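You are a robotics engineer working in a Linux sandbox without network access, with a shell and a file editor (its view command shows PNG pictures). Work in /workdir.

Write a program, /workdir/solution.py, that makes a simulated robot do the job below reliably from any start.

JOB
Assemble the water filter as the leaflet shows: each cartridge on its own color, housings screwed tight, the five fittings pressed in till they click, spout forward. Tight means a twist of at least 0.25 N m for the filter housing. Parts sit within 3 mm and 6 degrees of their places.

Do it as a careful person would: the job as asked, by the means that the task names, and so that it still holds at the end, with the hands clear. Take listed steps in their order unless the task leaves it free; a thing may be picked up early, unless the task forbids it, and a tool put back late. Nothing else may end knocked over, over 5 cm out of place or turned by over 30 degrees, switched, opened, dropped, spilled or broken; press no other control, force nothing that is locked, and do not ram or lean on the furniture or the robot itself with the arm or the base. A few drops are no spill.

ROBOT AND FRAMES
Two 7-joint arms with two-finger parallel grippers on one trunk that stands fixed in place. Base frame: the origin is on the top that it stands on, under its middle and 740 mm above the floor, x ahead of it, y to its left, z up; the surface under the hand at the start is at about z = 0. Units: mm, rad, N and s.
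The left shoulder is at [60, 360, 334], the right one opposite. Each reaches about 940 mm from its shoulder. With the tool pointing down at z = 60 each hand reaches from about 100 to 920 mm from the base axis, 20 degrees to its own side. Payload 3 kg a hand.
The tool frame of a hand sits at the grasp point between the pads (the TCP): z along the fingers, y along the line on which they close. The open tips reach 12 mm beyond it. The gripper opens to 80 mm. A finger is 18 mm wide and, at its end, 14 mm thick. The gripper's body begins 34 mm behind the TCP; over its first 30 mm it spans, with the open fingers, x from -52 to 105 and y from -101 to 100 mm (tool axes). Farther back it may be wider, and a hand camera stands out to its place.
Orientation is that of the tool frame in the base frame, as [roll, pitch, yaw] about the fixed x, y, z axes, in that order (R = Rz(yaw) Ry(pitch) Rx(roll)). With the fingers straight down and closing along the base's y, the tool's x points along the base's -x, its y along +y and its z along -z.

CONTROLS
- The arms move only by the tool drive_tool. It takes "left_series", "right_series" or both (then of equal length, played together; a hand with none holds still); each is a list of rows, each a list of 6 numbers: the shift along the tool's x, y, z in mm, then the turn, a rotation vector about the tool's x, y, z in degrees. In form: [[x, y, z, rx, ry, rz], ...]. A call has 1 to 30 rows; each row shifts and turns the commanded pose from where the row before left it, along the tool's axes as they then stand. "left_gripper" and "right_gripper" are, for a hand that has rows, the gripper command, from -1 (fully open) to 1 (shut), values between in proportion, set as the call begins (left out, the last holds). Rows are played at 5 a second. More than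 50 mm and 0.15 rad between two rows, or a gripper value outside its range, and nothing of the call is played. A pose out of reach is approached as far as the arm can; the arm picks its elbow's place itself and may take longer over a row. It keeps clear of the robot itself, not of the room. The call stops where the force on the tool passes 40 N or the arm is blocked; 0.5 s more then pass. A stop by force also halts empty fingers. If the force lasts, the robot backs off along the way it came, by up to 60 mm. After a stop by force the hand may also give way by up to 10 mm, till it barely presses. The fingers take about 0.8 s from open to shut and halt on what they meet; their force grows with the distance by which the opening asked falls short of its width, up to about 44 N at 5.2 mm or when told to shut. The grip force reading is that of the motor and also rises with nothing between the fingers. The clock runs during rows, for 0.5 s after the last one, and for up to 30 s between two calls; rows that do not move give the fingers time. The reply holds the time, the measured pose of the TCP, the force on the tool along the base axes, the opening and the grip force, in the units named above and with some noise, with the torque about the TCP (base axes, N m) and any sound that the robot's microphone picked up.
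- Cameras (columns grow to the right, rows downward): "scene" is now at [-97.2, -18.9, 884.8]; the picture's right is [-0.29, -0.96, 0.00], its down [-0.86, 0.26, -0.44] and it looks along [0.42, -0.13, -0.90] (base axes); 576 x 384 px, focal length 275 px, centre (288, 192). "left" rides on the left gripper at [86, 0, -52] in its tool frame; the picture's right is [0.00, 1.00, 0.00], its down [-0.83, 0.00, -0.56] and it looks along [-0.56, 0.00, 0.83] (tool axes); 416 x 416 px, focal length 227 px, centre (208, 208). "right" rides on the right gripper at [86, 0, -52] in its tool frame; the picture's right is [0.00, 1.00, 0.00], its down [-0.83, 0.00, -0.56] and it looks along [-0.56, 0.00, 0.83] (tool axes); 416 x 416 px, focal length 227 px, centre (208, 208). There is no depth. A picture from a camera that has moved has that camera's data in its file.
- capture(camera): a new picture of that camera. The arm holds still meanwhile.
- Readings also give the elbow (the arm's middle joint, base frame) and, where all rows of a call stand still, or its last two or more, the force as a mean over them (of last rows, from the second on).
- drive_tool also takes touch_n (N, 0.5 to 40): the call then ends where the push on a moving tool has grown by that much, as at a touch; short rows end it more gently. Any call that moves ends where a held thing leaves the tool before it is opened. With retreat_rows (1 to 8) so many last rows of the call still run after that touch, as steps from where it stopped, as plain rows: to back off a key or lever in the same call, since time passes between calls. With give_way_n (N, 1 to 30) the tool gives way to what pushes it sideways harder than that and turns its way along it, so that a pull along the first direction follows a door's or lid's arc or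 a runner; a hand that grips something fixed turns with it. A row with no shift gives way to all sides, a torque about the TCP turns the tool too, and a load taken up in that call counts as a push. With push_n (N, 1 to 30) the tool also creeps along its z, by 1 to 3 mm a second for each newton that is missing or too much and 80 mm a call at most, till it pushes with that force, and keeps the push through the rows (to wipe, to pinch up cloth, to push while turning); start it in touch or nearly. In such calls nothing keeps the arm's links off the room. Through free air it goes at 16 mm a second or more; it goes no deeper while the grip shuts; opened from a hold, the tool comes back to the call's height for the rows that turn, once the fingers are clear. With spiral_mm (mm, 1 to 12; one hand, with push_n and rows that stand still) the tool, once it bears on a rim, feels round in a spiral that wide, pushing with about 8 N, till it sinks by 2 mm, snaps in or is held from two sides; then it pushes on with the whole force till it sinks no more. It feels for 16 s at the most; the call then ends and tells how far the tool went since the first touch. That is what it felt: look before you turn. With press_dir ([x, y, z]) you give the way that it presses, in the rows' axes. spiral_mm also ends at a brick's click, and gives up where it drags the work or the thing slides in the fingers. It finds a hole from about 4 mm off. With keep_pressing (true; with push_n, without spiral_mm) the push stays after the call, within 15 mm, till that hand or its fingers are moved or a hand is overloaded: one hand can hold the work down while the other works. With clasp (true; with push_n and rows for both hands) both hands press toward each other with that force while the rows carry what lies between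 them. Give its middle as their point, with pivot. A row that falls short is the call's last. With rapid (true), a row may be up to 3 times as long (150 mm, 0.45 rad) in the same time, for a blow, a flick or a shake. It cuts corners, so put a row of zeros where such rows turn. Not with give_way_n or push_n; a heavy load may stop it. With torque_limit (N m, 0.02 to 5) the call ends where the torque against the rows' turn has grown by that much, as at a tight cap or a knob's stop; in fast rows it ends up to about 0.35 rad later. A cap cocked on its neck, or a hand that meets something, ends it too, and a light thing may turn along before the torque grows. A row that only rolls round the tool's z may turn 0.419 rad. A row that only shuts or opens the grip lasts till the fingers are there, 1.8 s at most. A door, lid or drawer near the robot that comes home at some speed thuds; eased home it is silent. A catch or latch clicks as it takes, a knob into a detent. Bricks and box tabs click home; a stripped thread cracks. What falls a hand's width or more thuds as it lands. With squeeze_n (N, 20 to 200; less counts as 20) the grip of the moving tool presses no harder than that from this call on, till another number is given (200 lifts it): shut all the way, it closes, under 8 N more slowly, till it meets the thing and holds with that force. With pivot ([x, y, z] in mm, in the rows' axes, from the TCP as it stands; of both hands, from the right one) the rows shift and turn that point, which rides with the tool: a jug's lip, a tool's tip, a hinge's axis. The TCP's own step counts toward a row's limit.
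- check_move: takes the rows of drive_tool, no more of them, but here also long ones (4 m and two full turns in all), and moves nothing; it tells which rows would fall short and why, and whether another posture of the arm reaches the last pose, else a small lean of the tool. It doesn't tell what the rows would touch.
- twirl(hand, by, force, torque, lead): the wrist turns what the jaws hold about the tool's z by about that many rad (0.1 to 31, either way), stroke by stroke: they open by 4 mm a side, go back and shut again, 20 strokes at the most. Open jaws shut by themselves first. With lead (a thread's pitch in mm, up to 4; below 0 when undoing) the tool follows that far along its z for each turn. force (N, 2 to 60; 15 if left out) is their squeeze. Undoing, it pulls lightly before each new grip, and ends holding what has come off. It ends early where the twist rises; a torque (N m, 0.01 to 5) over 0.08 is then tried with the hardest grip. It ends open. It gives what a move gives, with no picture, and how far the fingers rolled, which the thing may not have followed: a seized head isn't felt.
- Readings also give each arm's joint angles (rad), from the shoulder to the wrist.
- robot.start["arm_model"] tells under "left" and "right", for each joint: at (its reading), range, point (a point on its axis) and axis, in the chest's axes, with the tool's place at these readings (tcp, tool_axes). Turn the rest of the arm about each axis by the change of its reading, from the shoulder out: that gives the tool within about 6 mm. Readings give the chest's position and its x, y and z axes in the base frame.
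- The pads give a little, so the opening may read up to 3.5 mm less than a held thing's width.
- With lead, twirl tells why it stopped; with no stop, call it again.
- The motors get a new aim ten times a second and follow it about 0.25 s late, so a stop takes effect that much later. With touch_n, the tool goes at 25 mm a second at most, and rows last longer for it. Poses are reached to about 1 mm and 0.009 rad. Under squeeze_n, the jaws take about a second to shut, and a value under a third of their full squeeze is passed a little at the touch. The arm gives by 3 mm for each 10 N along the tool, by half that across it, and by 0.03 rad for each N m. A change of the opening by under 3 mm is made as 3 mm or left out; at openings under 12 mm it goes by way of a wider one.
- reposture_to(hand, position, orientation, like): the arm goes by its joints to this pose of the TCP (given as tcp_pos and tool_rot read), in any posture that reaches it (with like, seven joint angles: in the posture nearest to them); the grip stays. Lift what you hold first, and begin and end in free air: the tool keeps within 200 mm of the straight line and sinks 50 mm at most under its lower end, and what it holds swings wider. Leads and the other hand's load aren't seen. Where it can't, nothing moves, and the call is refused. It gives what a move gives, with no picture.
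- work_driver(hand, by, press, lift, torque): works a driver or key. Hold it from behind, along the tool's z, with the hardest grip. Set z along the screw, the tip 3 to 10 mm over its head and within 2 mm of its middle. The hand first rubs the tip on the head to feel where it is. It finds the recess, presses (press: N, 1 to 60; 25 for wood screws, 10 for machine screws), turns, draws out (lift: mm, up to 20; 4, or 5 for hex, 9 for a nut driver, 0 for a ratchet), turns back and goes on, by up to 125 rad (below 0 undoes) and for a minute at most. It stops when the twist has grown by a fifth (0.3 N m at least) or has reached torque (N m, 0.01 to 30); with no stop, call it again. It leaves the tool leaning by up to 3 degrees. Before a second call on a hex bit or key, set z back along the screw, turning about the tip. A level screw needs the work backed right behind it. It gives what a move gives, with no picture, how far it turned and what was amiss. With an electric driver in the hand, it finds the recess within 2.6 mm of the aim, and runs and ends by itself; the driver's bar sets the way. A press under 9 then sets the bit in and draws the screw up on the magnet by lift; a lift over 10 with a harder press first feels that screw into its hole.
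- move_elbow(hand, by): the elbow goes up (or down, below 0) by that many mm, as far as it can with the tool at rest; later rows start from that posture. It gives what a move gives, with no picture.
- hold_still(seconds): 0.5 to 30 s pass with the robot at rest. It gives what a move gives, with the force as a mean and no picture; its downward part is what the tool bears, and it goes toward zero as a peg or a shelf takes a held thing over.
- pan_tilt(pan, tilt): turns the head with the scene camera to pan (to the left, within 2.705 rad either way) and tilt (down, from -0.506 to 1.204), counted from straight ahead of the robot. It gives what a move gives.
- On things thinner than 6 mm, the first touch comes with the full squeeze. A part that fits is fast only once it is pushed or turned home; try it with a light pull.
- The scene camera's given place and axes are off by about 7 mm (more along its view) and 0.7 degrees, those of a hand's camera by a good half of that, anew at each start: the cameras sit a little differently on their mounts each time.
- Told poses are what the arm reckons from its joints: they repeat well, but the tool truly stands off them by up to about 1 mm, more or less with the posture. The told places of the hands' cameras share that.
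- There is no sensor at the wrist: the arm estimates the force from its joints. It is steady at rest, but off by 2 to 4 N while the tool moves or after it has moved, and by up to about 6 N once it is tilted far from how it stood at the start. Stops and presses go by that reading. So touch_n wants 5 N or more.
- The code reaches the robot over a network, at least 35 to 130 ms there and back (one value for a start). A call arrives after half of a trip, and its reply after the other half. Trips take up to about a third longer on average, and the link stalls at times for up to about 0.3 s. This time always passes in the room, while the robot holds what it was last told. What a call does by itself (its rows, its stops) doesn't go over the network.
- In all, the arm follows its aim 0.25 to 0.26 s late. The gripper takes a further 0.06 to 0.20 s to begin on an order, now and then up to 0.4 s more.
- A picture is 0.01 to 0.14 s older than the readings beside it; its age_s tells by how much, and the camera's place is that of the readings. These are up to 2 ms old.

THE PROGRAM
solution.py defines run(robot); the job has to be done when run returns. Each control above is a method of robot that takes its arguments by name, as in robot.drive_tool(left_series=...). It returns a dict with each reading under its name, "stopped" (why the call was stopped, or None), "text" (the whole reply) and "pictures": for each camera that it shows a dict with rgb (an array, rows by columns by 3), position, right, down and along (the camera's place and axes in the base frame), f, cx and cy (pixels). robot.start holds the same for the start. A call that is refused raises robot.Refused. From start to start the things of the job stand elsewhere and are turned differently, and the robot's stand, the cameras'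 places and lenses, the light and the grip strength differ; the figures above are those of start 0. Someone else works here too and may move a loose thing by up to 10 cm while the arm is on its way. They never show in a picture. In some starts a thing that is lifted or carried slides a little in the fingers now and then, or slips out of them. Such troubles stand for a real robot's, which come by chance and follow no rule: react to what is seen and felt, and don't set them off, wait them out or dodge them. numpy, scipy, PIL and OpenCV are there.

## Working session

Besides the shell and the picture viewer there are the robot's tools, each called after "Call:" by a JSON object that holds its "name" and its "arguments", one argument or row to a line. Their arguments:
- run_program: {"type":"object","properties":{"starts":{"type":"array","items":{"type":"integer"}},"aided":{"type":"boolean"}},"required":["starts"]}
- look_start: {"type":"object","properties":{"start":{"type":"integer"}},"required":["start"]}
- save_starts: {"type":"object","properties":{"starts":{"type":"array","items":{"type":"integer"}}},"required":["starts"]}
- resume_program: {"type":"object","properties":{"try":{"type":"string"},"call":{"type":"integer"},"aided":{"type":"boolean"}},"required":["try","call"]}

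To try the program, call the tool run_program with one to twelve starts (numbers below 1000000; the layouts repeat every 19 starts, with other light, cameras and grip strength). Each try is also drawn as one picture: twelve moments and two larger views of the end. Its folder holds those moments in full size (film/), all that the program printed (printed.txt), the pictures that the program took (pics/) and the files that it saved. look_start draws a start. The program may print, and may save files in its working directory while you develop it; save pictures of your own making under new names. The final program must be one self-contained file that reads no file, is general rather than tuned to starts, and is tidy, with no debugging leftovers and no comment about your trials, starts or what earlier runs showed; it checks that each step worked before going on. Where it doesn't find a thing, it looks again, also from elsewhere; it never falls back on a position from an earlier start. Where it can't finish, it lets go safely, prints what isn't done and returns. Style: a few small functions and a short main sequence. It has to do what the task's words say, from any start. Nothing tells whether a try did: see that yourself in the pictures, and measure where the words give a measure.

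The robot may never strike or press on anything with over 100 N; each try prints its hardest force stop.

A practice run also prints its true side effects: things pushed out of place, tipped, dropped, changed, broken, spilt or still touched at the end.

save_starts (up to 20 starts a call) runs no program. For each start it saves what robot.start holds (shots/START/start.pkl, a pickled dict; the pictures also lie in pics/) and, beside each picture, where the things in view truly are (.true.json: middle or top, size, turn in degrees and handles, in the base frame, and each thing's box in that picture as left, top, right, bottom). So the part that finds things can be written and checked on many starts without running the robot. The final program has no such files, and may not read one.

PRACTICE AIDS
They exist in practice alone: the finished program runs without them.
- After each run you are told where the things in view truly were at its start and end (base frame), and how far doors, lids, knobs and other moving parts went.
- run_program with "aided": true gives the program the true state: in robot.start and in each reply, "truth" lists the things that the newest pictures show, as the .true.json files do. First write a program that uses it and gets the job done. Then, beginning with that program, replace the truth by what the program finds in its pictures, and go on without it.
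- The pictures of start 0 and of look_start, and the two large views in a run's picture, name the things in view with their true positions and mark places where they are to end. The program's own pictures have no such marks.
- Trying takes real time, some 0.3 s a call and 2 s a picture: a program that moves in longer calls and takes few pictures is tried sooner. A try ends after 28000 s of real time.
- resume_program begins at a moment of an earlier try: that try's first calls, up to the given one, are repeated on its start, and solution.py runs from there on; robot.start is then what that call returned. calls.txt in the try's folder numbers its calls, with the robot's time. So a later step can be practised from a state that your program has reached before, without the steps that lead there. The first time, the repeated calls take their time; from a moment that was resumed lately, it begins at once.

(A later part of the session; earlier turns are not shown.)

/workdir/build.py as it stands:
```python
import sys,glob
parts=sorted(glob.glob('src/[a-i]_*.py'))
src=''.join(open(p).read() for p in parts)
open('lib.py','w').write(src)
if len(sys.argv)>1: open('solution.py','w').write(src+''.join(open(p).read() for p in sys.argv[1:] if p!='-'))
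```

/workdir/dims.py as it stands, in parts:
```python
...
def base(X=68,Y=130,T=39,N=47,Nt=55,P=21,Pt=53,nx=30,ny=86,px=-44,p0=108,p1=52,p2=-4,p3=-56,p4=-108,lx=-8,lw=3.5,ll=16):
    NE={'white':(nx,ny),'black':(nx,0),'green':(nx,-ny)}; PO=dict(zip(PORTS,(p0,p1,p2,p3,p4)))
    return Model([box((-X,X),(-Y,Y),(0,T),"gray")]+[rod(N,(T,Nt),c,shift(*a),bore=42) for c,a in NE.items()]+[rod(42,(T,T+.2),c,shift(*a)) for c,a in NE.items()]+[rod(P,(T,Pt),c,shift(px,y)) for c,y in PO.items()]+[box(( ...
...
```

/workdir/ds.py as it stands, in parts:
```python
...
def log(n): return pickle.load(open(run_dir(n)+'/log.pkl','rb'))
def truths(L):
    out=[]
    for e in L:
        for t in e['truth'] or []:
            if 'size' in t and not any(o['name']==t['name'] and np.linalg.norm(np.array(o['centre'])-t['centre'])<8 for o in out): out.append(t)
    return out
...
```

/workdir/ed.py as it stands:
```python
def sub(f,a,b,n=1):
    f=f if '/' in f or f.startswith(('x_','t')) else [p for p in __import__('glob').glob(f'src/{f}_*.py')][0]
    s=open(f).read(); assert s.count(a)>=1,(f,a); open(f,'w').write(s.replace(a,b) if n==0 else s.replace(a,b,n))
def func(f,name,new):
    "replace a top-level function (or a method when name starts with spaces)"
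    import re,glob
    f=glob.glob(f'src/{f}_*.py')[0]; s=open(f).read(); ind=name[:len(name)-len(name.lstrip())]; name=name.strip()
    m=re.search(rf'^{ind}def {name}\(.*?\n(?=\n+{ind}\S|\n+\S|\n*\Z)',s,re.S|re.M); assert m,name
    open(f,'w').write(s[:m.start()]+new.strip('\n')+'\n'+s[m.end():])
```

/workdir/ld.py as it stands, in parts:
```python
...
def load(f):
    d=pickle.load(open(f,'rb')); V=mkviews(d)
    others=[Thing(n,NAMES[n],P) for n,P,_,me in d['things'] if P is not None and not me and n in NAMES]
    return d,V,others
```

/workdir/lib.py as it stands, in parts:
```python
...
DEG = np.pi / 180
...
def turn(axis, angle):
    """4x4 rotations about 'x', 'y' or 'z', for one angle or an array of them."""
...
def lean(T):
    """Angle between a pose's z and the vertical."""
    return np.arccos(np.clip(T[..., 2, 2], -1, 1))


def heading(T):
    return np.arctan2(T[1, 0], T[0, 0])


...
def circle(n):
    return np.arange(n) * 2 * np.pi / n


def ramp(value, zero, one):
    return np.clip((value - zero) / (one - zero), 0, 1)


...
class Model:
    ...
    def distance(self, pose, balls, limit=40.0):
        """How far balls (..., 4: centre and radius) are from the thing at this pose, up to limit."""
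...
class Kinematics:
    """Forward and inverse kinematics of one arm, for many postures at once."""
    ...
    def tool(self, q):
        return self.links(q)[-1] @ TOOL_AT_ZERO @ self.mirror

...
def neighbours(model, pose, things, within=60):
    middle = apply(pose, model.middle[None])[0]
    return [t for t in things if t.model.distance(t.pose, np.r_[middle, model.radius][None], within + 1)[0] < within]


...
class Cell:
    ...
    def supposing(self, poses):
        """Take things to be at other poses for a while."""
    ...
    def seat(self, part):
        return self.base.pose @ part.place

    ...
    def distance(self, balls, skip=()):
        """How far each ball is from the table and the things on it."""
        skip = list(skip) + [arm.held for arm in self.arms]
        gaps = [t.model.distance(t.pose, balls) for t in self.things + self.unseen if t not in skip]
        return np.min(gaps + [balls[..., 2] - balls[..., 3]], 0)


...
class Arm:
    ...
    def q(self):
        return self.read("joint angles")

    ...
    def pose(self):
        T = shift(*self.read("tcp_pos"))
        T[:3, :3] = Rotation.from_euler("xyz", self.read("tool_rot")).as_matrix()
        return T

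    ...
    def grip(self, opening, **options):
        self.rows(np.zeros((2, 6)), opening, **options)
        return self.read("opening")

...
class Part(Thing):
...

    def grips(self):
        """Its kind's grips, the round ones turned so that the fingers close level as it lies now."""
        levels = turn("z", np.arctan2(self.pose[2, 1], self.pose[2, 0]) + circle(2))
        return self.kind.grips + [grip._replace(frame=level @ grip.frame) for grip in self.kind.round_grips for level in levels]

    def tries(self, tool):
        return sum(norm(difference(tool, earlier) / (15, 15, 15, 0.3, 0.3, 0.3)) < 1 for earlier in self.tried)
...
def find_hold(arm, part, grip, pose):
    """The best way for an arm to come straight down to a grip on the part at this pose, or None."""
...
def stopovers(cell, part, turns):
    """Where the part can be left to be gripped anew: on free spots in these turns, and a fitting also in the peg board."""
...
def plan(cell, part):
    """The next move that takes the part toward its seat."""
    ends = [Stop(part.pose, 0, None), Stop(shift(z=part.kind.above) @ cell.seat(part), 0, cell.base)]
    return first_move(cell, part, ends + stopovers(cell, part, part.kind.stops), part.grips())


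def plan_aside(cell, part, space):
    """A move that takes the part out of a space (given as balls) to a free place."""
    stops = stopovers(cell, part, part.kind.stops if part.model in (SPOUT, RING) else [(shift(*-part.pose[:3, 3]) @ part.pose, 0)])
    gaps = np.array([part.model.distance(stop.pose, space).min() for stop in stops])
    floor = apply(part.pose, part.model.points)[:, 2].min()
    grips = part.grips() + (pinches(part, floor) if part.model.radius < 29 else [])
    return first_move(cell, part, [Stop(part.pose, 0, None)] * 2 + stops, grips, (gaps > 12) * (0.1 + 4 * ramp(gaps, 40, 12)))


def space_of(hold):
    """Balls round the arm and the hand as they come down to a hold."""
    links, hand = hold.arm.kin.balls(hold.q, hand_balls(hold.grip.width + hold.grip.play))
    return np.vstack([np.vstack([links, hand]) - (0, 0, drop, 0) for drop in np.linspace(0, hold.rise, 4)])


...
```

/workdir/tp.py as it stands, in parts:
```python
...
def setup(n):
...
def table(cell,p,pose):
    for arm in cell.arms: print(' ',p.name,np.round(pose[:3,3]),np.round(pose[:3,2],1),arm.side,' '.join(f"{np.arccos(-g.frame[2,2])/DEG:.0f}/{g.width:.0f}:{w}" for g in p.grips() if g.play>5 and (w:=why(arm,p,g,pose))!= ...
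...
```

Call:
{"name": "resume_program", "arguments": {
  "try": "023_start35",
  "call": 1008,
  "aided": true
}}

```text
start 35: the program ran to its end; ended at 2138 s after 83 calls; force stops 0; side effects: none; picture: runs/025_start35/film.png
truly, at the start (base frame, mm): seal ring middle [237.0, 229.0, 21.0], turned -88.0 degrees; sediment cartridge middle [302.0, 327.0, 18.0], turned 7.0 degrees; seal ring middle [240.0, 139.0, 21.0], turned -88.0 degrees; carbon cartridge middle [421.0, -142.0, 39.0], turned 130.0 degrees; seal ring middle [243.0, 49.0, 21.0], turned -88.0 degrees; mineral cartridge middle [423.0, 273.0, 49.0], turned 99.0 degrees; filter housing middle [451.0, -325.0, 38.0], turned -112.0 degrees; filter housing middle [453.0, -402.0, 38.0], turned 131.0 degrees; filter housing middle [523.0, -536.0, 37.0], turned -108.0 degrees; pressure gauge middle [276.0, -448.0, 28.0], turned -94.0 degrees; tap knob middle [361.0, -446.0, 26.0], turned 27.0 degrees; filter spout middle [294.0, -540.0, 74.0], turned -90.0 degrees; water filter leaflet middle [639.0, -94.0, 133.0], turned -90.0 degrees; gray peg board middle [355.0, -455.0, 13.0], turned -90.0 degrees; filter base middle [305.0, -150.0, 32.0], turned -90.0 degrees; gray rib board middle [345.0, 142.0, 9.0], turned -88.0 degrees
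truly, at the end (base frame, mm): seal ring middle [334.0, -151.0, 41.0], turned 72.0 degrees; sediment cartridge middle [334.0, -65.0, 78.0], turned 28.0 degrees; seal ring middle [334.0, -237.0, 41.0], turned -128.0 degrees; carbon cartridge middle [334.0, -151.0, 78.0], turned 67.0 degrees; seal ring middle [334.0, -65.0, 42.0], turned -3.0 degrees; mineral cartridge middle [334.0, -237.0, 78.0], turned -12.0 degrees; filter housing middle [334.0, -151.0, 96.0], turned -168.0 degrees; filter housing middle [334.0, -65.0, 97.0], turned -129.0 degrees; filter housing middle [334.0, -237.0, 96.0], turned -138.0 degrees; inlet elbow middle [260.0, -35.0, 62.0], turned -90.0 degrees; pressure gauge middle [260.0, -99.0, 59.0], turned 6.0 degrees; flush stopper middle [260.0, -155.0, 57.0], turned -180.0 degrees; tap knob middle [260.0, -207.0, 57.0], turned 15.0 degrees; filter spout middle [236.0, -258.0, 102.0], turned -91.0 degrees
END t2138 real 175 cpu 17 setbacks 0  #79 see filter spout 0.67 at [ 236. -259.  101.] lean 0 hd -1 err [-0.2 -1.  -0.6] tilt 0 yaw -1
```

```bash
cd /workdir && cat runs/025_start35/out.txt | cut -c1-220; cat par.sh; cat tp.py
```

```text
 #10 see filter spout 0.45 at [ 468. -599.   13.] lean 93 hd 112 err [0.9 0.3 0.1] tilt 93 yaw 6 
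#10 t2015 MOVE filter spout: right tilt 65 w19/10 cost 8.6,0.9,0.0 rise 44,92 -> peg board [ 320. -381.   14.] lean 0
 #15 refit filter spout 0.38>0.41 by [-0.1  0.5  0. ] 0.0deg; at [ 468. -598.   13.] lean 93 hd 112 err [0.8 0.8 0.1] tilt 93 yaw 6
 #27 refit peg board 0.17>0.27 by [2.2 1.3 0. ] 0.4deg; at [ 357. -456.   13.] lean 0 hd 0 err [ 2.4 -0.5 -0.2] tilt 0 yaw 0
  #30 t2050 drive r [ 330.  -382.5   56.2] F [2. 3. 2.] op 17.6 stopped in row 8: touch
  #30 lowered 12.4 [-0.6 -0.3]
  #31 t2054 drive8 r [ 330.  -383.1   44.9] F [2. 3. 1.] op 17.6 the right went: [-0.1, -0.6, -11.1] stopped in row 8: sank/held
 #46 see filter spout 0.61 at [ 309. -403.   74.] lean 2 hd 63 err [ 1.4 -0.3 -0.4] tilt 3 yaw 62 
#46 t2076 MOVE filter spout: left tilt 0 w9/10 cost 0.0,0.6,0.0 rise 56,56 -> filter base [ 260. -259.   41.] lean 0
 #52 refit filter spout 0.38>0.55 by [-1.8 -0.6  0. ] 0.0deg; at [ 308. -404.   74.] lean 2 hd 63 err [-0.4 -0.9 -0.4] tilt 3 yaw 62
 #63 refit filter base 0.56>0.69 by [-1.4  0.3  0. ] 0.1deg; at [ 303. -151.   32.] lean 0 hd -0 err [-1.  -0.2 -0.5] tilt 0 yaw 0
  #66 lowered 3.6 [ 0.5 -0.6]
  #67 t2111 drive22 l [ 259.6 -259.8  134.8] F [-2. 12. 22.] op 9.8 heard: snap
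 #79 refit filter base 0.44>0.51 by [-1.3  0.2  0. ] 0.1deg; at [ 303. -151.   32.] lean 0 hd -0 err [-0.9 -0.3 -0.5] tilt 0 yaw 0
 #79 see filter spout 0.67 at [ 236. -259.  101.] lean 0 hd -1 err [-0.2 -1.  -0.6] tilt 0 yaw -1 
END t2138 real 175 cpu 17
# par.sh "cmd" : runs cmd on all layouts with two processes
export OMP_NUM_THREADS=1
$1 0 2 4 6 8 10 12 14 16 18 > v/o1 2>&1 &
$1 1 3 5 7 9 11 13 15 17 > v/o2 2>&1; wait; cat v/o1 v/o2 | sort -n -s
"offline planner test on fitted poses"
from ds import *
import sys,time,fake
def parts():
    P=[Part('seal ring',RING_KIND,shift(*at,BASE_TOP)) for at in NECKS.values()]
    P+=[Part(n+' cartridge',CARTRIDGE_KINDS[p],shift(*NECKS[p],BASE_TOP)) for n,p in(('sediment','white'),('carbon','black'),('mineral','green'))]
    P+=[Part('filter housing',HOUSING_KIND,shift(*at,44.5)) for at in NECKS.values()]
    for n,k,p,a in(('inlet elbow',ELBOW_KIND,'blue',90),('pressure gauge',GAUGE_KIND,'brass',0),('flush stopper',STOPPER_KIND,'red',0),('tap knob',KNOB_KIND,'black',0),('filter spout',SPOUT_KIND,'white',0)):
        P.append(Part(n,k,shift(*PORTS[p],PORT_TOP-STEM)@turn('z',a*DEG)))
    return P
def level(m,P):
    return P@turn('z',np.arctan2(P[2,1],P[2,0])) if m.round and lean(P)>.1 else P
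def setup(n):
    f,ce=pickle.load(open(f'v/fit{n}.pkl','rb')); cell=Cell(fake.Fake(lib,n)); cell.unseen=[]; P=parts(); M=dict(ITEMS); T=truths(log(n))
    for k,pose in f[3:]:
        p=next((p for p in P if p.name==k and p.pose is None),None)
        if p:
            p.pose=pose; d,dl,x=err(p,T)
            if p.model is RING: pose=shift(*pose[:2,3],18)
            else:
                if x['tilt']==0: pose=np.eye(4) if p.model.round else turn('z',heading(pose))
                if x['tilt']==180: pose=turn('x',np.pi)
                pose=shift(*(x['centre']-apply(pose,p.model.middle[None])[0]))@pose
                low=apply(pose,p.model.points); fl=floor_under(low[:,:2],cell.things)
                if p.model is not SPOUT: pose=shift(z=np.clip((fl-low[:,2]).max(),0,2))@pose
            if p.model is SPOUT: pose=cell.peg_holes()[0]
            p.pose=level(p.model,pose); cell.all.append(p)
        elif k=='filter base': cell.base.pose=pose; cell.all.append(cell.base)
        elif 'peg' in k: cell.peg_board.pose=pose; cell.all.append(cell.peg_board)
        else: cell.all.append(Thing(k,M[k],pose))
    return cell,P
def why(arm,part,grip,pose):
    cell, hand = arm.cell, hand_balls(grip.width + grip.play)
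    tools = pose @ part.kind.symmetries @ grip.frame
    tools = tools[(lean(tools) > 95 * DEG) & (move_balls(tools, hand) @ (0, 0, 1, -1) > 0.5).all(-1)]
    if not len(tools): return '-'
    balls = move_balls(shift(z=np.array([0, 6, 20, 45])[:, None]) @ tools, hand)
    room = cell.distance(balls, [part]).min((0,2)); own=part.model.distance(pose, balls).min((0, 2))
    if room.max()<.3:
        b=balls[:,room.argmax()]; t=min((t for t in cell.things if t is not part),key=lambda t:t.model.distance(t.pose,b).min()); return f'{t.name.split()[-1]}{room.max():.0f}'
    if own[room>.3].max()<.3: return 'own%.0f'%own.max()
    q=np.vstack([arm.kin.postures(t,.09) for t in tools[(room>.3)&(own>.3)]])
    if not len(q): return 'ik'
    r=arm.room(q,hand[:1],skip=[part])[0]
    if r.max()<10: return 'link%.0f'%r.max()
    h=find_hold(arm,part,grip,pose)
    return 'OK%.1f'%h.cost if h else 'rise'
def table(cell,p,pose):
    for arm in cell.arms: print(' ',p.name,np.round(pose[:3,3]),np.round(pose[:3,2],1),arm.side,' '.join(f"{np.arccos(-g.frame[2,2])/DEG:.0f}/{g.width:.0f}:{w}" for g in p.grips() if g.play>5 and (w:=why(arm,p,g,pose))!='-'))
for n in map(int,sys.argv[1:] if __name__=='__main__' else []):
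    cell,P=setup(n); out=''; t0=time.time()
    def go(p,clear=None):
        global out
        t=time.time(); o=p; p,(a,b,stop)=(p,clear) if clear else next_move(cell,p); out+='{spo}'*(o is not p); G=a.grip.frame; last=stop.fixture is cell.base
        out+=f"{a.arm.side[0]}{np.arccos(-G[2,2])/DEG:.0f}"+('!' if a.grip.cost>=2 else '')+(f"({a.cost:.0f},{b.cost:.0f})" if max(a.cost,b.cost)>2.5 else '')+('' if last else '>H>' if stop.fixture else f'>{lean(b.tool@inv(G))/DEG:.0f}>')+('' if time.time()-t<5 else f'[{time.time()-t:.0f}s]')
        arm=a.arm; cell.robot.op[arm.side]=a.grip.width+a.grip.play; cell.reply=cell.robot.rep()
        for tag,h in(('toA',a),('toB',b),('park',None)):
            t=time.time()
            try: arm.travel(h.q if h else PARKED)
            except Setback:
                out+=' NOWAY-'+tag+' '; pickle.dump(dict(side=arm.side,q=arm.q,other=arm.other.q,goal=h.q if h else PARKED,hand=arm.outline(),things=[(t.name,t.pose) for t in cell.things if t is not arm.held]),open(f'v/noway{n}_{len(out)}.pkl','wb'))
                cell.robot.q[arm.side]=h.q if h else PARKED; cell.reply=cell.robot.rep()
            if time.time()-t>4: out+='[route %.0fs]'%(time.time()-t)
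            if h is a: arm.carry(p,inv(G))
            elif h is b: arm.held=None; p.pose=b.tool@inv(G)
        p.pose=b.tool@inv(G); p.pose=level(p.model,p.pose if stop.fixture else at_rest(p.model,p.pose,cell.things)); p.done=p.fast=last
    lib.locate=lambda c,p:None; lib.move=lambda c,p,*m:(globals().__setitem__('out',out+' ASIDE '+p.name[-7:]+':'),go(p,m))
    for group in (P[:3],P[3:6],P[6:9],P[9:13],P[13:]):
        k=P.index(group[-1])+1
        if 3<k<14: free_hemmed_in(cell,P[:k],{6:P[6:9],9:P[9:13],13:P[13:]}[k])
        for rnd in range(3):
            for p in group:
                if p.done: continue
                out+=' '+p.name.split()[-1][:3]+':'
                try:
                    for i in range(6):
                        if not p.done: go(p)
                except Setback:
                    out+='X'
        for p in group:
            if not p.done: out+=' FAIL'
            p.pose=cell.seat(p); p.done=p.fast=True
    print(n,'%.0fs'%(time.time()-t0),out,flush=True)
```

```bash
cd /workdir && python3 build.py x_debug.py && (timeout 3000 bash par.sh "python3 tp.py" > v/tp_out.txt 2>&1; cat v/tp_out.txt | cut -c1-420)
```

```text
Still running in the background as job /tmp/bash_jobs.1000/6149bfd4fe31 (pid 9053).
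```

```bash
cd /workdir; ls /tmp/bash_jobs.1000/6149bfd4fe31; cat v/o1 v/o2 | cut -c1-420; ps aux | grep tp.py | head
```

```text
pid
rc
stderr
stdout
waiter
0 177s  rin:r0(0,4)[5s] rin:r15!(0,3) rin:l0(2,3)[5s] car:r15 car:l0 car:l30 hou:r70>0>r0 hou:r110>90>[route 10s]r55>0>l0 hou:r45>0>l0 elb:X gau:r20[route 11s] sto:r97!>109>[9s][route 25s]r45(0,5)[route 4s] kno:r60>H>[route 7s]l10[5s] elb:X elb:X FAIL spo:r45>H>l0
2 138s  rin:l15! rin:l0(2,4)[route 11s] rin:r35!(0,3) car:r30 car:r0 car:l30 hou:r75>0>r0 hou:r45>0>r0 hou:r70>0>r0 elb:{spo}l90!>82>[18s]l90!>90>l60>H>r10(1,3) gau:r45[5s][route 15s] sto:l45(0,4) kno:r45[route 5s] spo:l15
4 151s  rin:r0(0,3)[5s] rin:r0(0,3)[5s] rin:l0(2,3)[5s] car:r15 car:r0 car:l45>0>l15 hou:r45>0>r0 hou:l75>0>l0 hou:r45>0>r0 elb:l90!(3,1)>90>l60>H>r32[route 4s] gau:l149!>180>[35s]l135>103>r60(0,3)[route 5s] sto:r45(3,3)[route 10s] kno:l32[5s] spo:l0
6 165s  rin:r0(1,3)[5s] rin:r35!(0,3) rin:l0(1,3) ASIDE housing:l70>90> car:r30 car:r15 car:l45>0>r30 hou:l45>0>r0 hou:l110>90>l70>0>r0(3,0) hou:l55>0>[route 9s]l0 elb:{spo}l0>H>[8s]l65!>90>r45>H>r10(2,3) gau:l105!>90>[10s]l60(0,4) sto:l90!>82>l45(0,4)[route 5s] kno:l45(0,3)[route 7s][route 15s] spo:l15
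8 95s  rin:l15! rin:l15! rin:r0(1,3)[5s] car:l30 car:r0 car:l15 hou:r55>0>r0 hou:r70>0>r0 hou:r70>0>r0 elb:l60>H>r10(3,3) gau:r60[6s] sto:l90!>82>l45(0,4) kno:r32 spo:l15
10 150s  rin:r35!(0,3)[5s] rin:l0(1,4) rin:l0(2,3) car:l30 car:r0 car:l30 hou:r75>0>r0 hou:r45>0>r0[route 9s] hou:r110>90>r45>0>r0[route 11s] elb:l110>90>l60>H>r10(1,3)[route 6s] gau:r60[6s][route 6s] sto:l83!>82>[8s][route 5s]l45(0,4)[route 6s] kno:r45[route 5s] spo:l15
12 121s  rin:r35!(1,3) rin:l15!(1,3) rin:l0(1,3) car:l30 car:l90>90>l45>0>l30 car:l15 hou:r90>90>r45>0>r0 hou:l130>90>l70>0>r0 hou:r55>0>r0 elb:l90!>93>l60>H>r10(1,3)[route 6s] gau:r45[6s] sto:l93!>100>[8s]l70!>82>l60(1,4) kno:r32[5s] spo:l15
14 146s  rin:r0(1,3)[5s] rin:r0(0,3)[5s] rin:l0(2,3) car:r0 car:r0 car:l30 hou:l110>90>r55>0>r0 hou:l75>0>r0 hou:r45>0>r0[route 7s] elb:l65!>90>r45(0,3)>H>[5s][route 5s]r32[route 5s] gau:l45[5s] sto:r45(2,3)[route 7s] kno:l135>104>[route 9s]l60[route 4s] spo:l0
16 155s  rin:r0(0,3)[5s] rin:l0(1,3)[5s] rin:l0(1,3)[6s] car:l75>0>[route 4s]l0 car:l0 car:l30 hou:r70>0>[route 19s]r0 hou:l110>90>r45>0>l0 hou:r55>0>l0 elb:r90!(3,0)>90>[route 8s]r60>H>l10(2,3) gau:r10(1,3)[5s] sto:r75>82>[route 6s]r60(1,4)[route 7s] kno:r10(1,3) spo:r45>H>l0
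18 176s  rin:r35!(0,3) rin:r0(0,3)[5s] rin:l0(1,3) car:r15 car:r0 car:l30 hou:r45>0>r0[route 4s] hou:l75>0>l0 hou:l70>0>l0 elb:l90!>90>l60>H>r32[route 6s] gau:l45[5s][route 4s] sto:r130!>82>r45(1,3)[route 67s] kno:l32 spo:l0
1 132s  rin:l35!(0,3) rin:l0(1,4)[route 5s] rin:r15![5s] car:l30 car:r0 car:l30 hou:r75>0>[route 5s]r0 hou:r55>0>r0 hou:r45>0>r0 elb:{spo}l0>H>[7s]l75>90>[route 12s]l60>H>[route 8s]r10(1,3) gau:r32[5s] sto:l60!>82>l45(0,4)[route 6s] kno:r32 spo:l0
3 97s  rin:r35!(0,3) rin:l0(2,4)[route 5s] rin:l0(1,3) car:l30 car:r0 car:l30 hou:r90>90>r45>0>r0 hou:r70>0>r0 hou:r70>0>r0 elb:l114!>87>l60>H>r10(1,3)[route 4s] gau:r32[5s] sto:l45(4,4) kno:r60 spo:l15
5 139s  rin:r15![5s] rin:l15!(2,3) rin:l0(1,3) car:l30 car:r0 car:l30 hou:l110>90>l45>0>r0 hou:r75>0>r0 hou:r70>0>r0 elb:l106!>106>l60>H>r10(2,3) gau:r60[5s][route 5s] sto:r90(3,0)>82>[route 5s][route 12s]l60(2,4)[route 16s] kno:r32[5s] spo:l15
7 176s  rin:r0(1,3) rin:l15!(1,3) rin:l0(1,3) car:l30 car:r0 car:l30 hou:l130>90>l45>0>r0 hou:r55>0>r0[route 8s][route 6s] hou:l110>90>l70>0>l0 elb:r90(3,0)>90>l60>H>r10(1,3)[route 6s] gau:r60[5s][route 6s] sto:l180!>180>[42s]l135>104>l45(0,4)[route 5s] kno:r32 spo:l15
9 111s  rin:r35!(1,3) rin:l15!(2,3) rin:l0(1,3) ASIDE housing:l90>90> car:l30 car:r0 car:l30 hou:l45>0>r0 hou:r45>0>r0[route 5s] hou:r45>0>r0[route 5s] elb:l60>H>r10(1,3)[route 5s] gau:r45[route 4s] sto:l90!>82>l60(1,4) kno:r32[5s] spo:l15
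11 113s  rin:r0(0,3)[5s] rin:r0(0,3)[5s] rin:r0(0,4) car:r0 car:l0 car:r30 hou:l0 hou:r75>0>r0 hou:r45>0>l0 elb:l90!>90>r60>H>[7s]l10>H>r32 gau:l32[6s] sto:r60!(3,5)[route 10s] kno:r32 spo:r15(3,3)
13 129s  rin:r0(0,3) rin:r0(0,3)[5s] rin:l0(2,3) car:l30 car:r0 car:l15 hou:l70>0>r0 hou:l70>0>r0 hou:r55>0>r0 elb:{spo}l0>H>l110>90>r45>H>r45[route 5s] gau:l45[route 4s] sto:l111!>82>[6s][route 5s]l45(0,4)[route 5s][route 5s] kno:l32 spo:l0
15 145s  rin:r0(0,3)[5s] rin:r0(1,4) rin:l0(1,3)[5s] car:r0 car:l0 car:l0 hou:r70>0>[route 6s]r0 hou:l110>90>r45>0>r0 hou:l70(4,0)>0>l0 elb:r111!>91>r45>90>[7s]r60>H>[10s]r10(3,3) gau:l32[6s] sto:{spo}r45>H>[7s]r90!>82>r60(1,4)[route 6s] kno:{spo}r75>H>[10s]l32 spo:r15(3,5)
17 253s  rin:r0(0,3) rin:l0(1,3)[5s] rin:l0(1,3)[6s] car:l0 car:l0 car:r30 hou:r55>0>[route 6s]r0 hou:r70>0>l0 hou:r75>0>l0 elb:r90!>90>[route 10s]r60>H>[5s]l10(2,3) gau:r75!(3,1)>55> NOWAY-toA [route 51s] NOWAY-toB [route 53s]l32[6s] sto:r90!(3,1)>82>r60(1,4) kno:r135>104>r60(1,10)[route 19s] spo:r45>H>l0
agent     9383  0.0  0.0   4320  2644 ?        S    03:36   0:00 grep tp.py
```

```bash
cd /workdir && export OMP_NUM_THREADS=1 && cat > tq.py <<'E'
from tp import *
cell,P=setup(0)
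for p in P[:9]+P[10:13]: p.pose=cell.seat(p); p.done=p.fast=True
p=P[9]
print(p.pose.round(2)); print([ (t.name,t.pose[:3,3].round()) for t in neighbours(p.model,p.pose,cell.things,130)])
print(cell.base.pose.round(2))
table(cell,p,p.pose)
table(cell,p,cell.seat(p))
for x in truths(log(0)):
    if 'elbow' in x['name']: print(x)
E
python3 tq.py; ls v | head -80
```

```text
[[   0.02    0.     -1.    246.69]
 [   1.     -0.      0.02 -460.59]
 [  -0.     -1.     -0.     19.  ]
 [   0.      0.      0.      1.  ]]
[('pedestal', array([  60., -360.,    0.])), ('peg board', array([ 305., -454.,   -0.])), ('inlet elbow', array([ 247., -461.,   19.])), ('filter spout', array([ 270., -538.,   14.]))]
[[   1.      0.      0.    255.09]
 [  -0.      1.      0.   -149.03]
 [   0.      0.      1.      0.  ]
 [   0.      0.      0.      1.  ]]
  inlet elbow [ 247. -461.   19.] [-1.  0. -0.] left 110/34:spout-25 90/34:spout-23 75/34:spout-18 60/34:pedestal-3 45/34:pedestal-21 60/34:pedestal-6 75/34:spout-18 90/34:spout-23 110/34:spout-25 135/34:spout-22 115/18:spout-33 90/18:spout-32 65/18:spout-17 65/18:spout-17 90/18:spout-32 115/18:spout-33 90/40:spout-11 90/40:spout-13 90/40:spout-12 90/40:pedestal-14 90/40:spout-18 90/40:spout-7 90/40:board-6 90/40:board-6
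  inlet elbow [ 247. -461.   19.] [-1.  0. -0.] right 110/34:spout-25 90/34:spout-23 75/34:spout-18 60/34:pedestal-3 45/34:pedestal-21 60/34:pedestal-6 75/34:spout-18 90/34:spout-23 110/34:spout-25 135/34:spout-22 115/18:spout-33 90/18:spout-32 65/18:spout-17 65/18:spout-17 90/18:spout-32 115/18:spout-33 90/40:spout-11 90/40:spout-13 90/40:spout-12 90/40:pedestal-14 90/40:spout-18 90/40:spout-7 90/40:board-6 90/40:board-6
  inlet elbow [211. -41.  41.] [0. 0. 1.] left 60/34:housing-51 45/34:housing-41 32/34:housing-24 20/34:housing-13 10/34:housing-13 0/34:housing-16 10/34:housing-9 20/34:housing-5 32/34:OK4.8 45/34:link-24 60/34:link-44 75/34:pole-3 60/34:pole-5 45/34:pole-13 32/34:pole-8 20/34:pole-4 10/34:OK3.2 0/34:housing-7 10/34:housing-15 20/34:housing-21 32/34:housing-24 45/34:housing-41 60/34:housing-51 75/34:housing-44 60/18:housing-39 45/18:housing-32 45/18:OK0.7 60/18:OK1.2 60/18:board-13 45/18:OK2.2 45/18:housing-32 60/18:housing-39 65/18:housing-49 65/18:base-1
  inlet elbow [211. -41.  41.] [0. 0. 1.] right 60/34:housing-51 45/34:housing-41 32/34:housing-24 20/34:housing-13 10/34:housing-13 0/34:housing-16 10/34:housing-9 20/34:housing-5 32/34:OK6.0 45/34:link-24 60/34:link-44 75/34:pole-3 60/34:pole-5 45/34:pole-13 32/34:pole-8 20/34:pole-4 10/34:OK4.7 0/34:housing-7 10/34:housing-15 20/34:housing-21 32/34:housing-24 45/34:housing-41 60/34:housing-51 75/34:housing-44 60/18:housing-39 45/18:housing-32 45/18:OK0.0 60/18:OK0.0 60/18:board-13 45/18:OK1.6 45/18:housing-32 60/18:housing-39 65/18:housing-49 65/18:base-1
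{'name': 'inlet elbow', 'centre': [227.0, -452.0, 19.0], 'size': [34.0, 18.0, 41.0], 'yaw': -91.0, 'tilt': 90, 'foot_top_z': [9.0, 28.0]}
a.png
all.txt
b.png
cm.pkl
fit0.pkl
fit1.pkl
fit10.pkl
fit11.pkl
fit12.pkl
fit13.pkl
fit14.pkl
fit15.pkl
fit16.pkl
fit17.pkl
fit18.pkl
fit2.pkl
fit3.pkl
fit4.pkl
fit5.pkl
fit6.pkl
fit7.pkl
fit8.pkl
fit9.pkl
m.jpg
m.png
noway0_168.pkl
noway0_190.pkl
noway10_175.pkl
noway10_187.pkl
noway11_205.pkl
noway12_189.pkl
noway12_201.pkl
noway13_138.pkl
noway13_184.pkl
noway13_206.pkl
noway14_176.pkl
noway14_198.pkl
noway14_217.pkl
noway14_239.pkl
noway14_258.pkl
noway14_270.pkl
noway14_309.pkl
noway14_59.pkl
noway14_70.pkl
noway15_208.pkl
noway15_230.pkl
noway16_194.pkl
noway16_217.pkl
noway16_241.pkl
noway16_263.pkl
noway16_287.pkl
noway17_154.pkl
noway17_186.pkl
noway17_197.pkl
noway17_208.pkl
noway17_211.pkl
noway17_234.pkl
noway17_280.pkl
noway18_139.pkl
noway18_161.pkl
noway18_180.pkl
noway18_203.pkl
noway18_231.pkl
noway18_254.pkl
noway2_151.pkl
noway2_163.pkl
noway2_182.pkl
noway4_148.pkl
noway4_170.pkl
noway4_200.pkl
noway4_211.pkl
noway4_238.pkl
noway4_260.pkl
noway5_173.pkl
noway6_204.pkl
noway6_216.pkl
noway6_236.pkl
noway7_208.pkl
noway7_230.pkl
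noway7_35.pkl
```

View /workdir/start0/pics/000_scene.png

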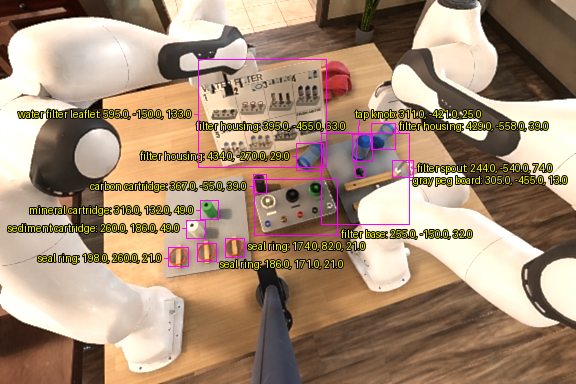

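```bash
cd /workdir && export OMP_NUM_THREADS=1 && grep -h "MOVE inlet\|MOVE filter spout" runs/*_start0/out.txt runs/*_start19/out.txt 2>/dev/null | cut -c1-200 | tail -20; grep -h "^0 " v/all.txt | cut -c1-400; cat > tq.py <<'E'
from tp import *
cell,P=setup(0)
for p in P[:9]+P[10:13]: p.pose=cell.seat(p); p.done=p.fast=True
p=P[9]
with cell.supposing({P[13]:None}):
    table(cell,p,p.pose)
    try:
        a,b,s=plan(cell,p); print(a.grip,a.cost,b.cost,s)
    except Setback as e: print(e); raise
try:
    a,b,s=plan_aside(cell,P[13],np.vstack([space_of(a),space_of(b)])); print(a.grip,a.cost,b.cost,s)
except Setback as e: print('aside',e)
E
python3 tq.py
```

```text
  inlet elbow [ 247. -461.   19.] [-1.  0. -0.] left 110/34:board-1 90/34:ik 75/34:ik 60/34:pedestal-3 45/34:pedestal-21 60/34:pedestal-6 75/34:pedestal-3 90/34:ik 110/34:board-1 135/34:board-6 115/18:own-2 90/18:ik 65/18:ik 65/18:ik 90/18:ik 115/18:own-2 90/40:board-7 90/40:board-6 90/40:board-7 90/40:pedestal-14 90/40:board-7 90/40:board-7 90/40:board-6 90/40:board-6
  inlet elbow [ 247. -461.   19.] [-1.  0. -0.] right 110/34:board-1 90/34:OK4.3 75/34:ik 60/34:pedestal-3 45/34:pedestal-21 60/34:pedestal-6 75/34:pedestal-3 90/34:rise 110/34:board-1 135/34:board-6 115/18:own-2 90/18:OK1.7 65/18:ik 65/18:ik 90/18:OK1.7 115/18:own-2 90/40:board-7 90/40:board-6 90/40:board-7 90/40:pedestal-14 90/40:board-7 90/40:board-7 90/40:board-6 90/40:board-6
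Grip(frame=array([[ 0.,  1.,  0., -0.],
       [ 0., -0.,  1., -5.],
       [ 1.,  0., -0., 11.],
       [ 0.,  0.,  0.,  1.]]), width=18, play=10, cost=2.75, upright=False, doubt=5, back=0) 1.6949514317296237 5.72805050388785e-05 Stop(pose=array([[  0.  ,   0.  ,  -1.  , 369.9 ],
       [  1.  ,  -0.  ,   0.  , 142.87],
       [  0.  ,  -1.  ,  -0.  ,  19.  ],
       [  0.  ,   0.  ,   0.  ,   1.  ]]), cost=np.float64(0.7908652148890848), fixture=None)
aside no way of gripping it was found
```

```bash
cd /workdir && export OMP_NUM_THREADS=1 && cat > tq.py <<'E'
from tp import *
cell,P=setup(0)
for p in P[:9]+P[10:13]: p.pose=cell.seat(p); p.done=p.fast=True
p=P[9]; s=P[13]
with cell.supposing({s:None}):
    a,b,_=plan(cell,p)
space=np.vstack([space_of(a),space_of(b)])
print(a.tool.round(2),a.q.round(2))
table(cell,s,s.pose)
stops=stopovers(cell,s,s.kind.stops)
for st in stops:
    g=s.model.distance(st.pose,space).min()
    hs=[(arm.side,int(np.arccos(-gr.frame[2,2])/DEG)) for arm in cell.arms for gr in s.kind.grips[:12] if find_hold(arm,s,gr,st.pose)] if st.fixture else ''
    if st.fixture: print(st.pose[:3,3].round(),round(heading(st.pose)/DEG),round(g),hs)
E
python3 tq.py
```

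```text
[[  -1.      0.02    0.    235.7 ]
 [   0.02    1.      0.   -460.32]
 [  -0.      0.     -1.     24.  ]
 [   0.      0.      0.      1.  ]] [-0.95  0.16  0.6   2.81  2.69 -0.21 -3.03]
  filter spout [ 270. -538.   14.] [0. 0. 1.] left 30/9:ik 15/9:ik 0/9:ik 15/9:own-1 30/9:own-7 30/9:own-7 15/9:own-1 0/9:ik 15/9:ik 30/9:ik 75/9:board-24 60/9:board-0 45/9:own-14 45/9:ik 60/9:ik 75/9:ik 55/19:ik 55/19:board-2 65/19:ik 65/19:board-13 60/9:board-7 60/9:board-5 60/9:ik 60/9:own-17 75/9:ik 75/9:own-12
  filter spout [ 270. -538.   14.] [0. 0. 1.] right 30/9:OK2.6 15/9:OK3.4 0/9:rise 15/9:own-1 30/9:own-7 30/9:own-7 15/9:own-1 0/9:rise 15/9:OK3.2 30/9:OK1.6 75/9:board-24 60/9:board-0 45/9:own-14 45/9:OK0.1 60/9:OK0.0 75/9:OK0.0 55/19:OK0.0 55/19:board-2 65/19:OK0.0 65/19:board-13 60/9:board-7 60/9:board-5 60/9:OK0.0 60/9:own-17 75/9:OK0.0 75/9:own-12
[ 270. -538.   14.] 0 -32 [('right', 30), ('right', 14), ('right', 14), ('right', 29)]
[ 270. -538.   14.] 30 -20 [('right', 30), ('right', 14), ('right', 14), ('right', 29)]
[ 270. -538.   14.] 60 -9 []
[ 270. -538.   14.] 90 -2 [('right', 30), ('right', 14), ('right', 14), ('right', 29)]
[ 270. -538.   14.] 120 -2 [('right', 30), ('right', 14), ('right', 14), ('right', 29)]
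[ 270. -538.   14.] 150 -2 [('right', 14), ('right', 14)]
[ 270. -538.   14.] 180 -2 [('right', 30), ('right', 14), ('right', 14), ('right', 29)]
[ 270. -538.   14.] -150 -2 []
[ 270. -538.   14.] -120 -2 [('right', 30), ('right', 14), ('right', 14), ('right', 29)]
[ 270. -538.   14.] -90 -4 [('right', 30), ('right', 14), ('right', 14), ('right', 29)]
[ 270. -538.   14.] -60 -25 [('right', 30), ('right', 14), ('right', 14), ('right', 29)]
[ 270. -538.   14.] -30 -30 [('right', 30), ('right', 14), ('right', 14), ('right', 29)]
[ 270. -378.   14.] 0 -27 [('left', 30), ('left', 14), ('left', 0), ('left', 0), ('left', 14), ('left', 29), ('right', 30), ('right', 29)]
[ 270. -378.   14.] 30 -30 [('left', 30), ('left', 14), ('left', 0), ('left', 0), ('left', 14), ('left', 29), ('right', 30), ('right', 29)]
[ 270. -378.   14.] 60 -26 [('left', 30), ('left', 14), ('left', 0), ('left', 0), ('left', 14), ('left', 29)]
[ 270. -378.   14.] 90 -6 [('left', 0), ('left', 0), ('left', 14), ('left', 29)]
[ 270. -378.   14.] 120 -6 [('left', 30), ('left', 14), ('left', 0), ('left', 0), ('left', 14)]
[ 270. -378.   14.] 150 -6 [('left', 0), ('left', 0)]
[ 270. -378.   14.] 180 -6 [('left', 0), ('left', 0)]
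[ 270. -378.   14.] -150 -6 [('left', 0), ('left', 0)]
[ 270. -378.   14.] -120 -6 [('left', 0), ('left', 0)]
[ 270. -378.   14.] -90 -6 [('left', 0), ('left', 0)]
[ 270. -378.   14.] -60 -9 [('left', 0), ('left', 0), ('right', 30), ('right', 29)]
[ 270. -378.   14.] -30 -17 [('left', 0), ('left', 0), ('right', 30), ('right', 29)]
[ 190. -538.   14.] 0 6 [('right', 30), ('right', 29)]
[ 190. -538.   14.] 30 6 []
[ 190. -538.   14.] 60 6 [('right', 14), ('right', 29)]
[ 190. -538.   14.] 90 5 []
[ 190. -538.   14.] 120 -2 [('right', 14)]
[ 190. -538.   14.] 150 -16 []
[ 190. -538.   14.] 180 -32 [('right', 14), ('right', 14)]
[ 190. -538.   14.] -150 -34 []
[ 190. -538.   14.] -120 -17 [('right', 30)]
[ 190. -538.   14.] -90 6 [('right', 30), ('right', 29)]
[ 190. -538.   14.] -60 6 [('right', 30), ('right', 29)]
[ 190. -538.   14.] -30 6 [('right', 30), ('right', 29)]
[ 190. -458.   14.] 0 -22 []
[ 190. -458.   14.] 30 -18 []
[ 190. -458.   14.] 60 -18 []
[ 190. -458.   14.] 90 -18 []
[ 190. -458.   14.] 120 -20 []
[ 190. -458.   14.] 150 -37 []
[ 190. -458.   14.] 180 -34 []
[ 190. -458.   14.] -150 -34 []
[ 190. -458.   14.] -120 -18 []
[ 190. -458.   14.] -90 -18 []
[ 190. -458.   14.] -60 -18 []
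[ 190. -458.   14.] -30 -18 []
[ 190. -378.   14.] 0 9 []
[ 190. -378.   14.] 30 9 []
[ 190. -378.   14.] 60 9 []
[ 190. -378.   14.] 90 8 []
[ 190. -378.   14.] 120 -16 []
[ 190. -378.   14.] 150 -29 []
[ 190. -378.   14.] 180 -27 []
[ 190. -378.   14.] -150 -10 []
[ 190. -378.   14.] -120 3 []
[ 190. -378.   14.] -90 9 []
[ 190. -378.   14.] -60 9 []
[ 190. -378.   14.] -30 9 []
```

```bash
cd /workdir && export OMP_NUM_THREADS=1 && python3 - <<'E'
from ed import *
func('f','    grips','''
    def grips(self):
        """Its kind's grips, the round ones turned so that the fingers close level as it lies, or as it would lie."""
        levels = turn("z", circle(2) + (np.arctan2(self.pose[2, 1], self.pose[2, 0]) if np.sin(lean(self.pose)) > 0.3 else np.pi / 2))
        return self.kind.grips + [grip._replace(frame=level @ grip.frame) for grip in self.kind.round_grips for level in levels]
''')
sub('f',"(gaps > 12) * (0.1 + 4 * ramp(gaps, 40, 12))","(gaps > 4) * (0.1 + 4 * ramp(gaps, 40, 12) + 3 * ramp(gaps, 12, 4))")
E
python3 build.py x_debug.py; ls -lt v/noway* | head -4; (python3 tp.py 0 > v/o1 2>&1 &) ; cat > tq.py <<'E'
from tp import *
import glob,os
for f in sorted(glob.glob('v/noway17*'),key=os.path.getmtime)[-2:]:
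    d=pickle.load(open(f,'rb')); cell,P=setup(17)
    for t,(n,p) in zip(cell.things,d['things']): pass
    k=Kinematics(d['side']); print(f,d['side'],d['q'].round(2),d['other'].round(2),d['goal'].round(2)); print(k.tool(d['q']).round(1)); print(k.tool(d['goal']).round(1))
    print([(n,p[:3,3].round()) for n,p in d['things'] if 'gauge' in n or 'base' in n or 'board' in n or 'spout' in n])
E
python3 tq.py; sleep 200; cat v/o1
```

```text
-rw-r--r-- 1 agent agent  9518 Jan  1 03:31 v/noway17_208.pkl
-rw-r--r-- 1 agent agent  9345 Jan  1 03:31 v/noway17_186.pkl
-rw-r--r-- 1 agent agent  9345 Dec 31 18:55 v/noway18_254.pkl
-rw-r--r-- 1 agent agent  9455 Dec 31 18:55 v/noway18_231.pkl
v/noway17_186.pkl right [ 0.45 -0.4  -1.3   1.6   0.    1.6  -0.4 ] [ 0.45 -0.4  -1.3   1.6   0.    1.6  -0.4 ] [-0.93  0.39  0.6   2.8   2.42 -0.47  0.45]
[[  -0.9    0.4    0.3  347.5]
 [   0.4    0.9    0.2 -803.8]
 [  -0.2    0.3   -0.9  552.3]
 [   0.     0.     0.     1. ]]
[[   0.9   -0.1   -0.3  170.8]
 [  -0.1   -1.     0.  -462.8]
 [  -0.3    0.    -0.9   59.6]
 [   0.     0.     0.     1. ]]
[('filter base', array([ 306., -151.,    0.])), ('peg board', array([ 356., -455.,    0.])), ('gray rib board', array([359., 144.,  -0.])), ('pressure gauge', array([ 187., -464.,    4.])), ('filter spout', array([ 321., -539.,   14.]))]
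v/noway17_208.pkl right [-0.93  0.39  0.6   2.8   2.42 -0.47  0.45] [ 0.45 -0.4  -1.3   1.6   0.    1.6  -0.4 ] [ 0.97  0.59 -0.03  1.97  0.65  0.63 -1.95]
[[   0.9   -0.1   -0.3  170.8]
 [  -0.1   -1.     0.  -462.8]
 [  -0.3    0.    -0.9   59.6]
 [   0.     0.     0.     1. ]]
[[  0.7  -0.7  -0.2 398.3]
 [ -0.7  -0.7   0.2 150.9]
 [ -0.3   0.   -0.9  69.5]
 [  0.    0.    0.    1. ]]
[('filter base', array([ 306., -151.,    0.])), ('peg board', array([ 356., -455.,    0.])), ('gray rib board', array([359., 144.,  -0.])), ('filter spout', array([ 321., -539.,   14.]))]
0 162s  rin:r0(0,4)[5s] rin:r15!(0,3) rin:l0(2,3) car:r15 car:l0 car:l30 hou:r70>0>r0 hou:r110>90>[route 10s]r55>0>l0 hou:r45>0>l0 elb:{spo}r75>H>r90!>90>r45>H>r60! gau:r10(0,3)[route 9s] sto:r109!>109>[7s]r45(0,5)[route 6s] kno:r60>H>[route 5s]l10[5s][route 11s] spo:r75>H>l0
```

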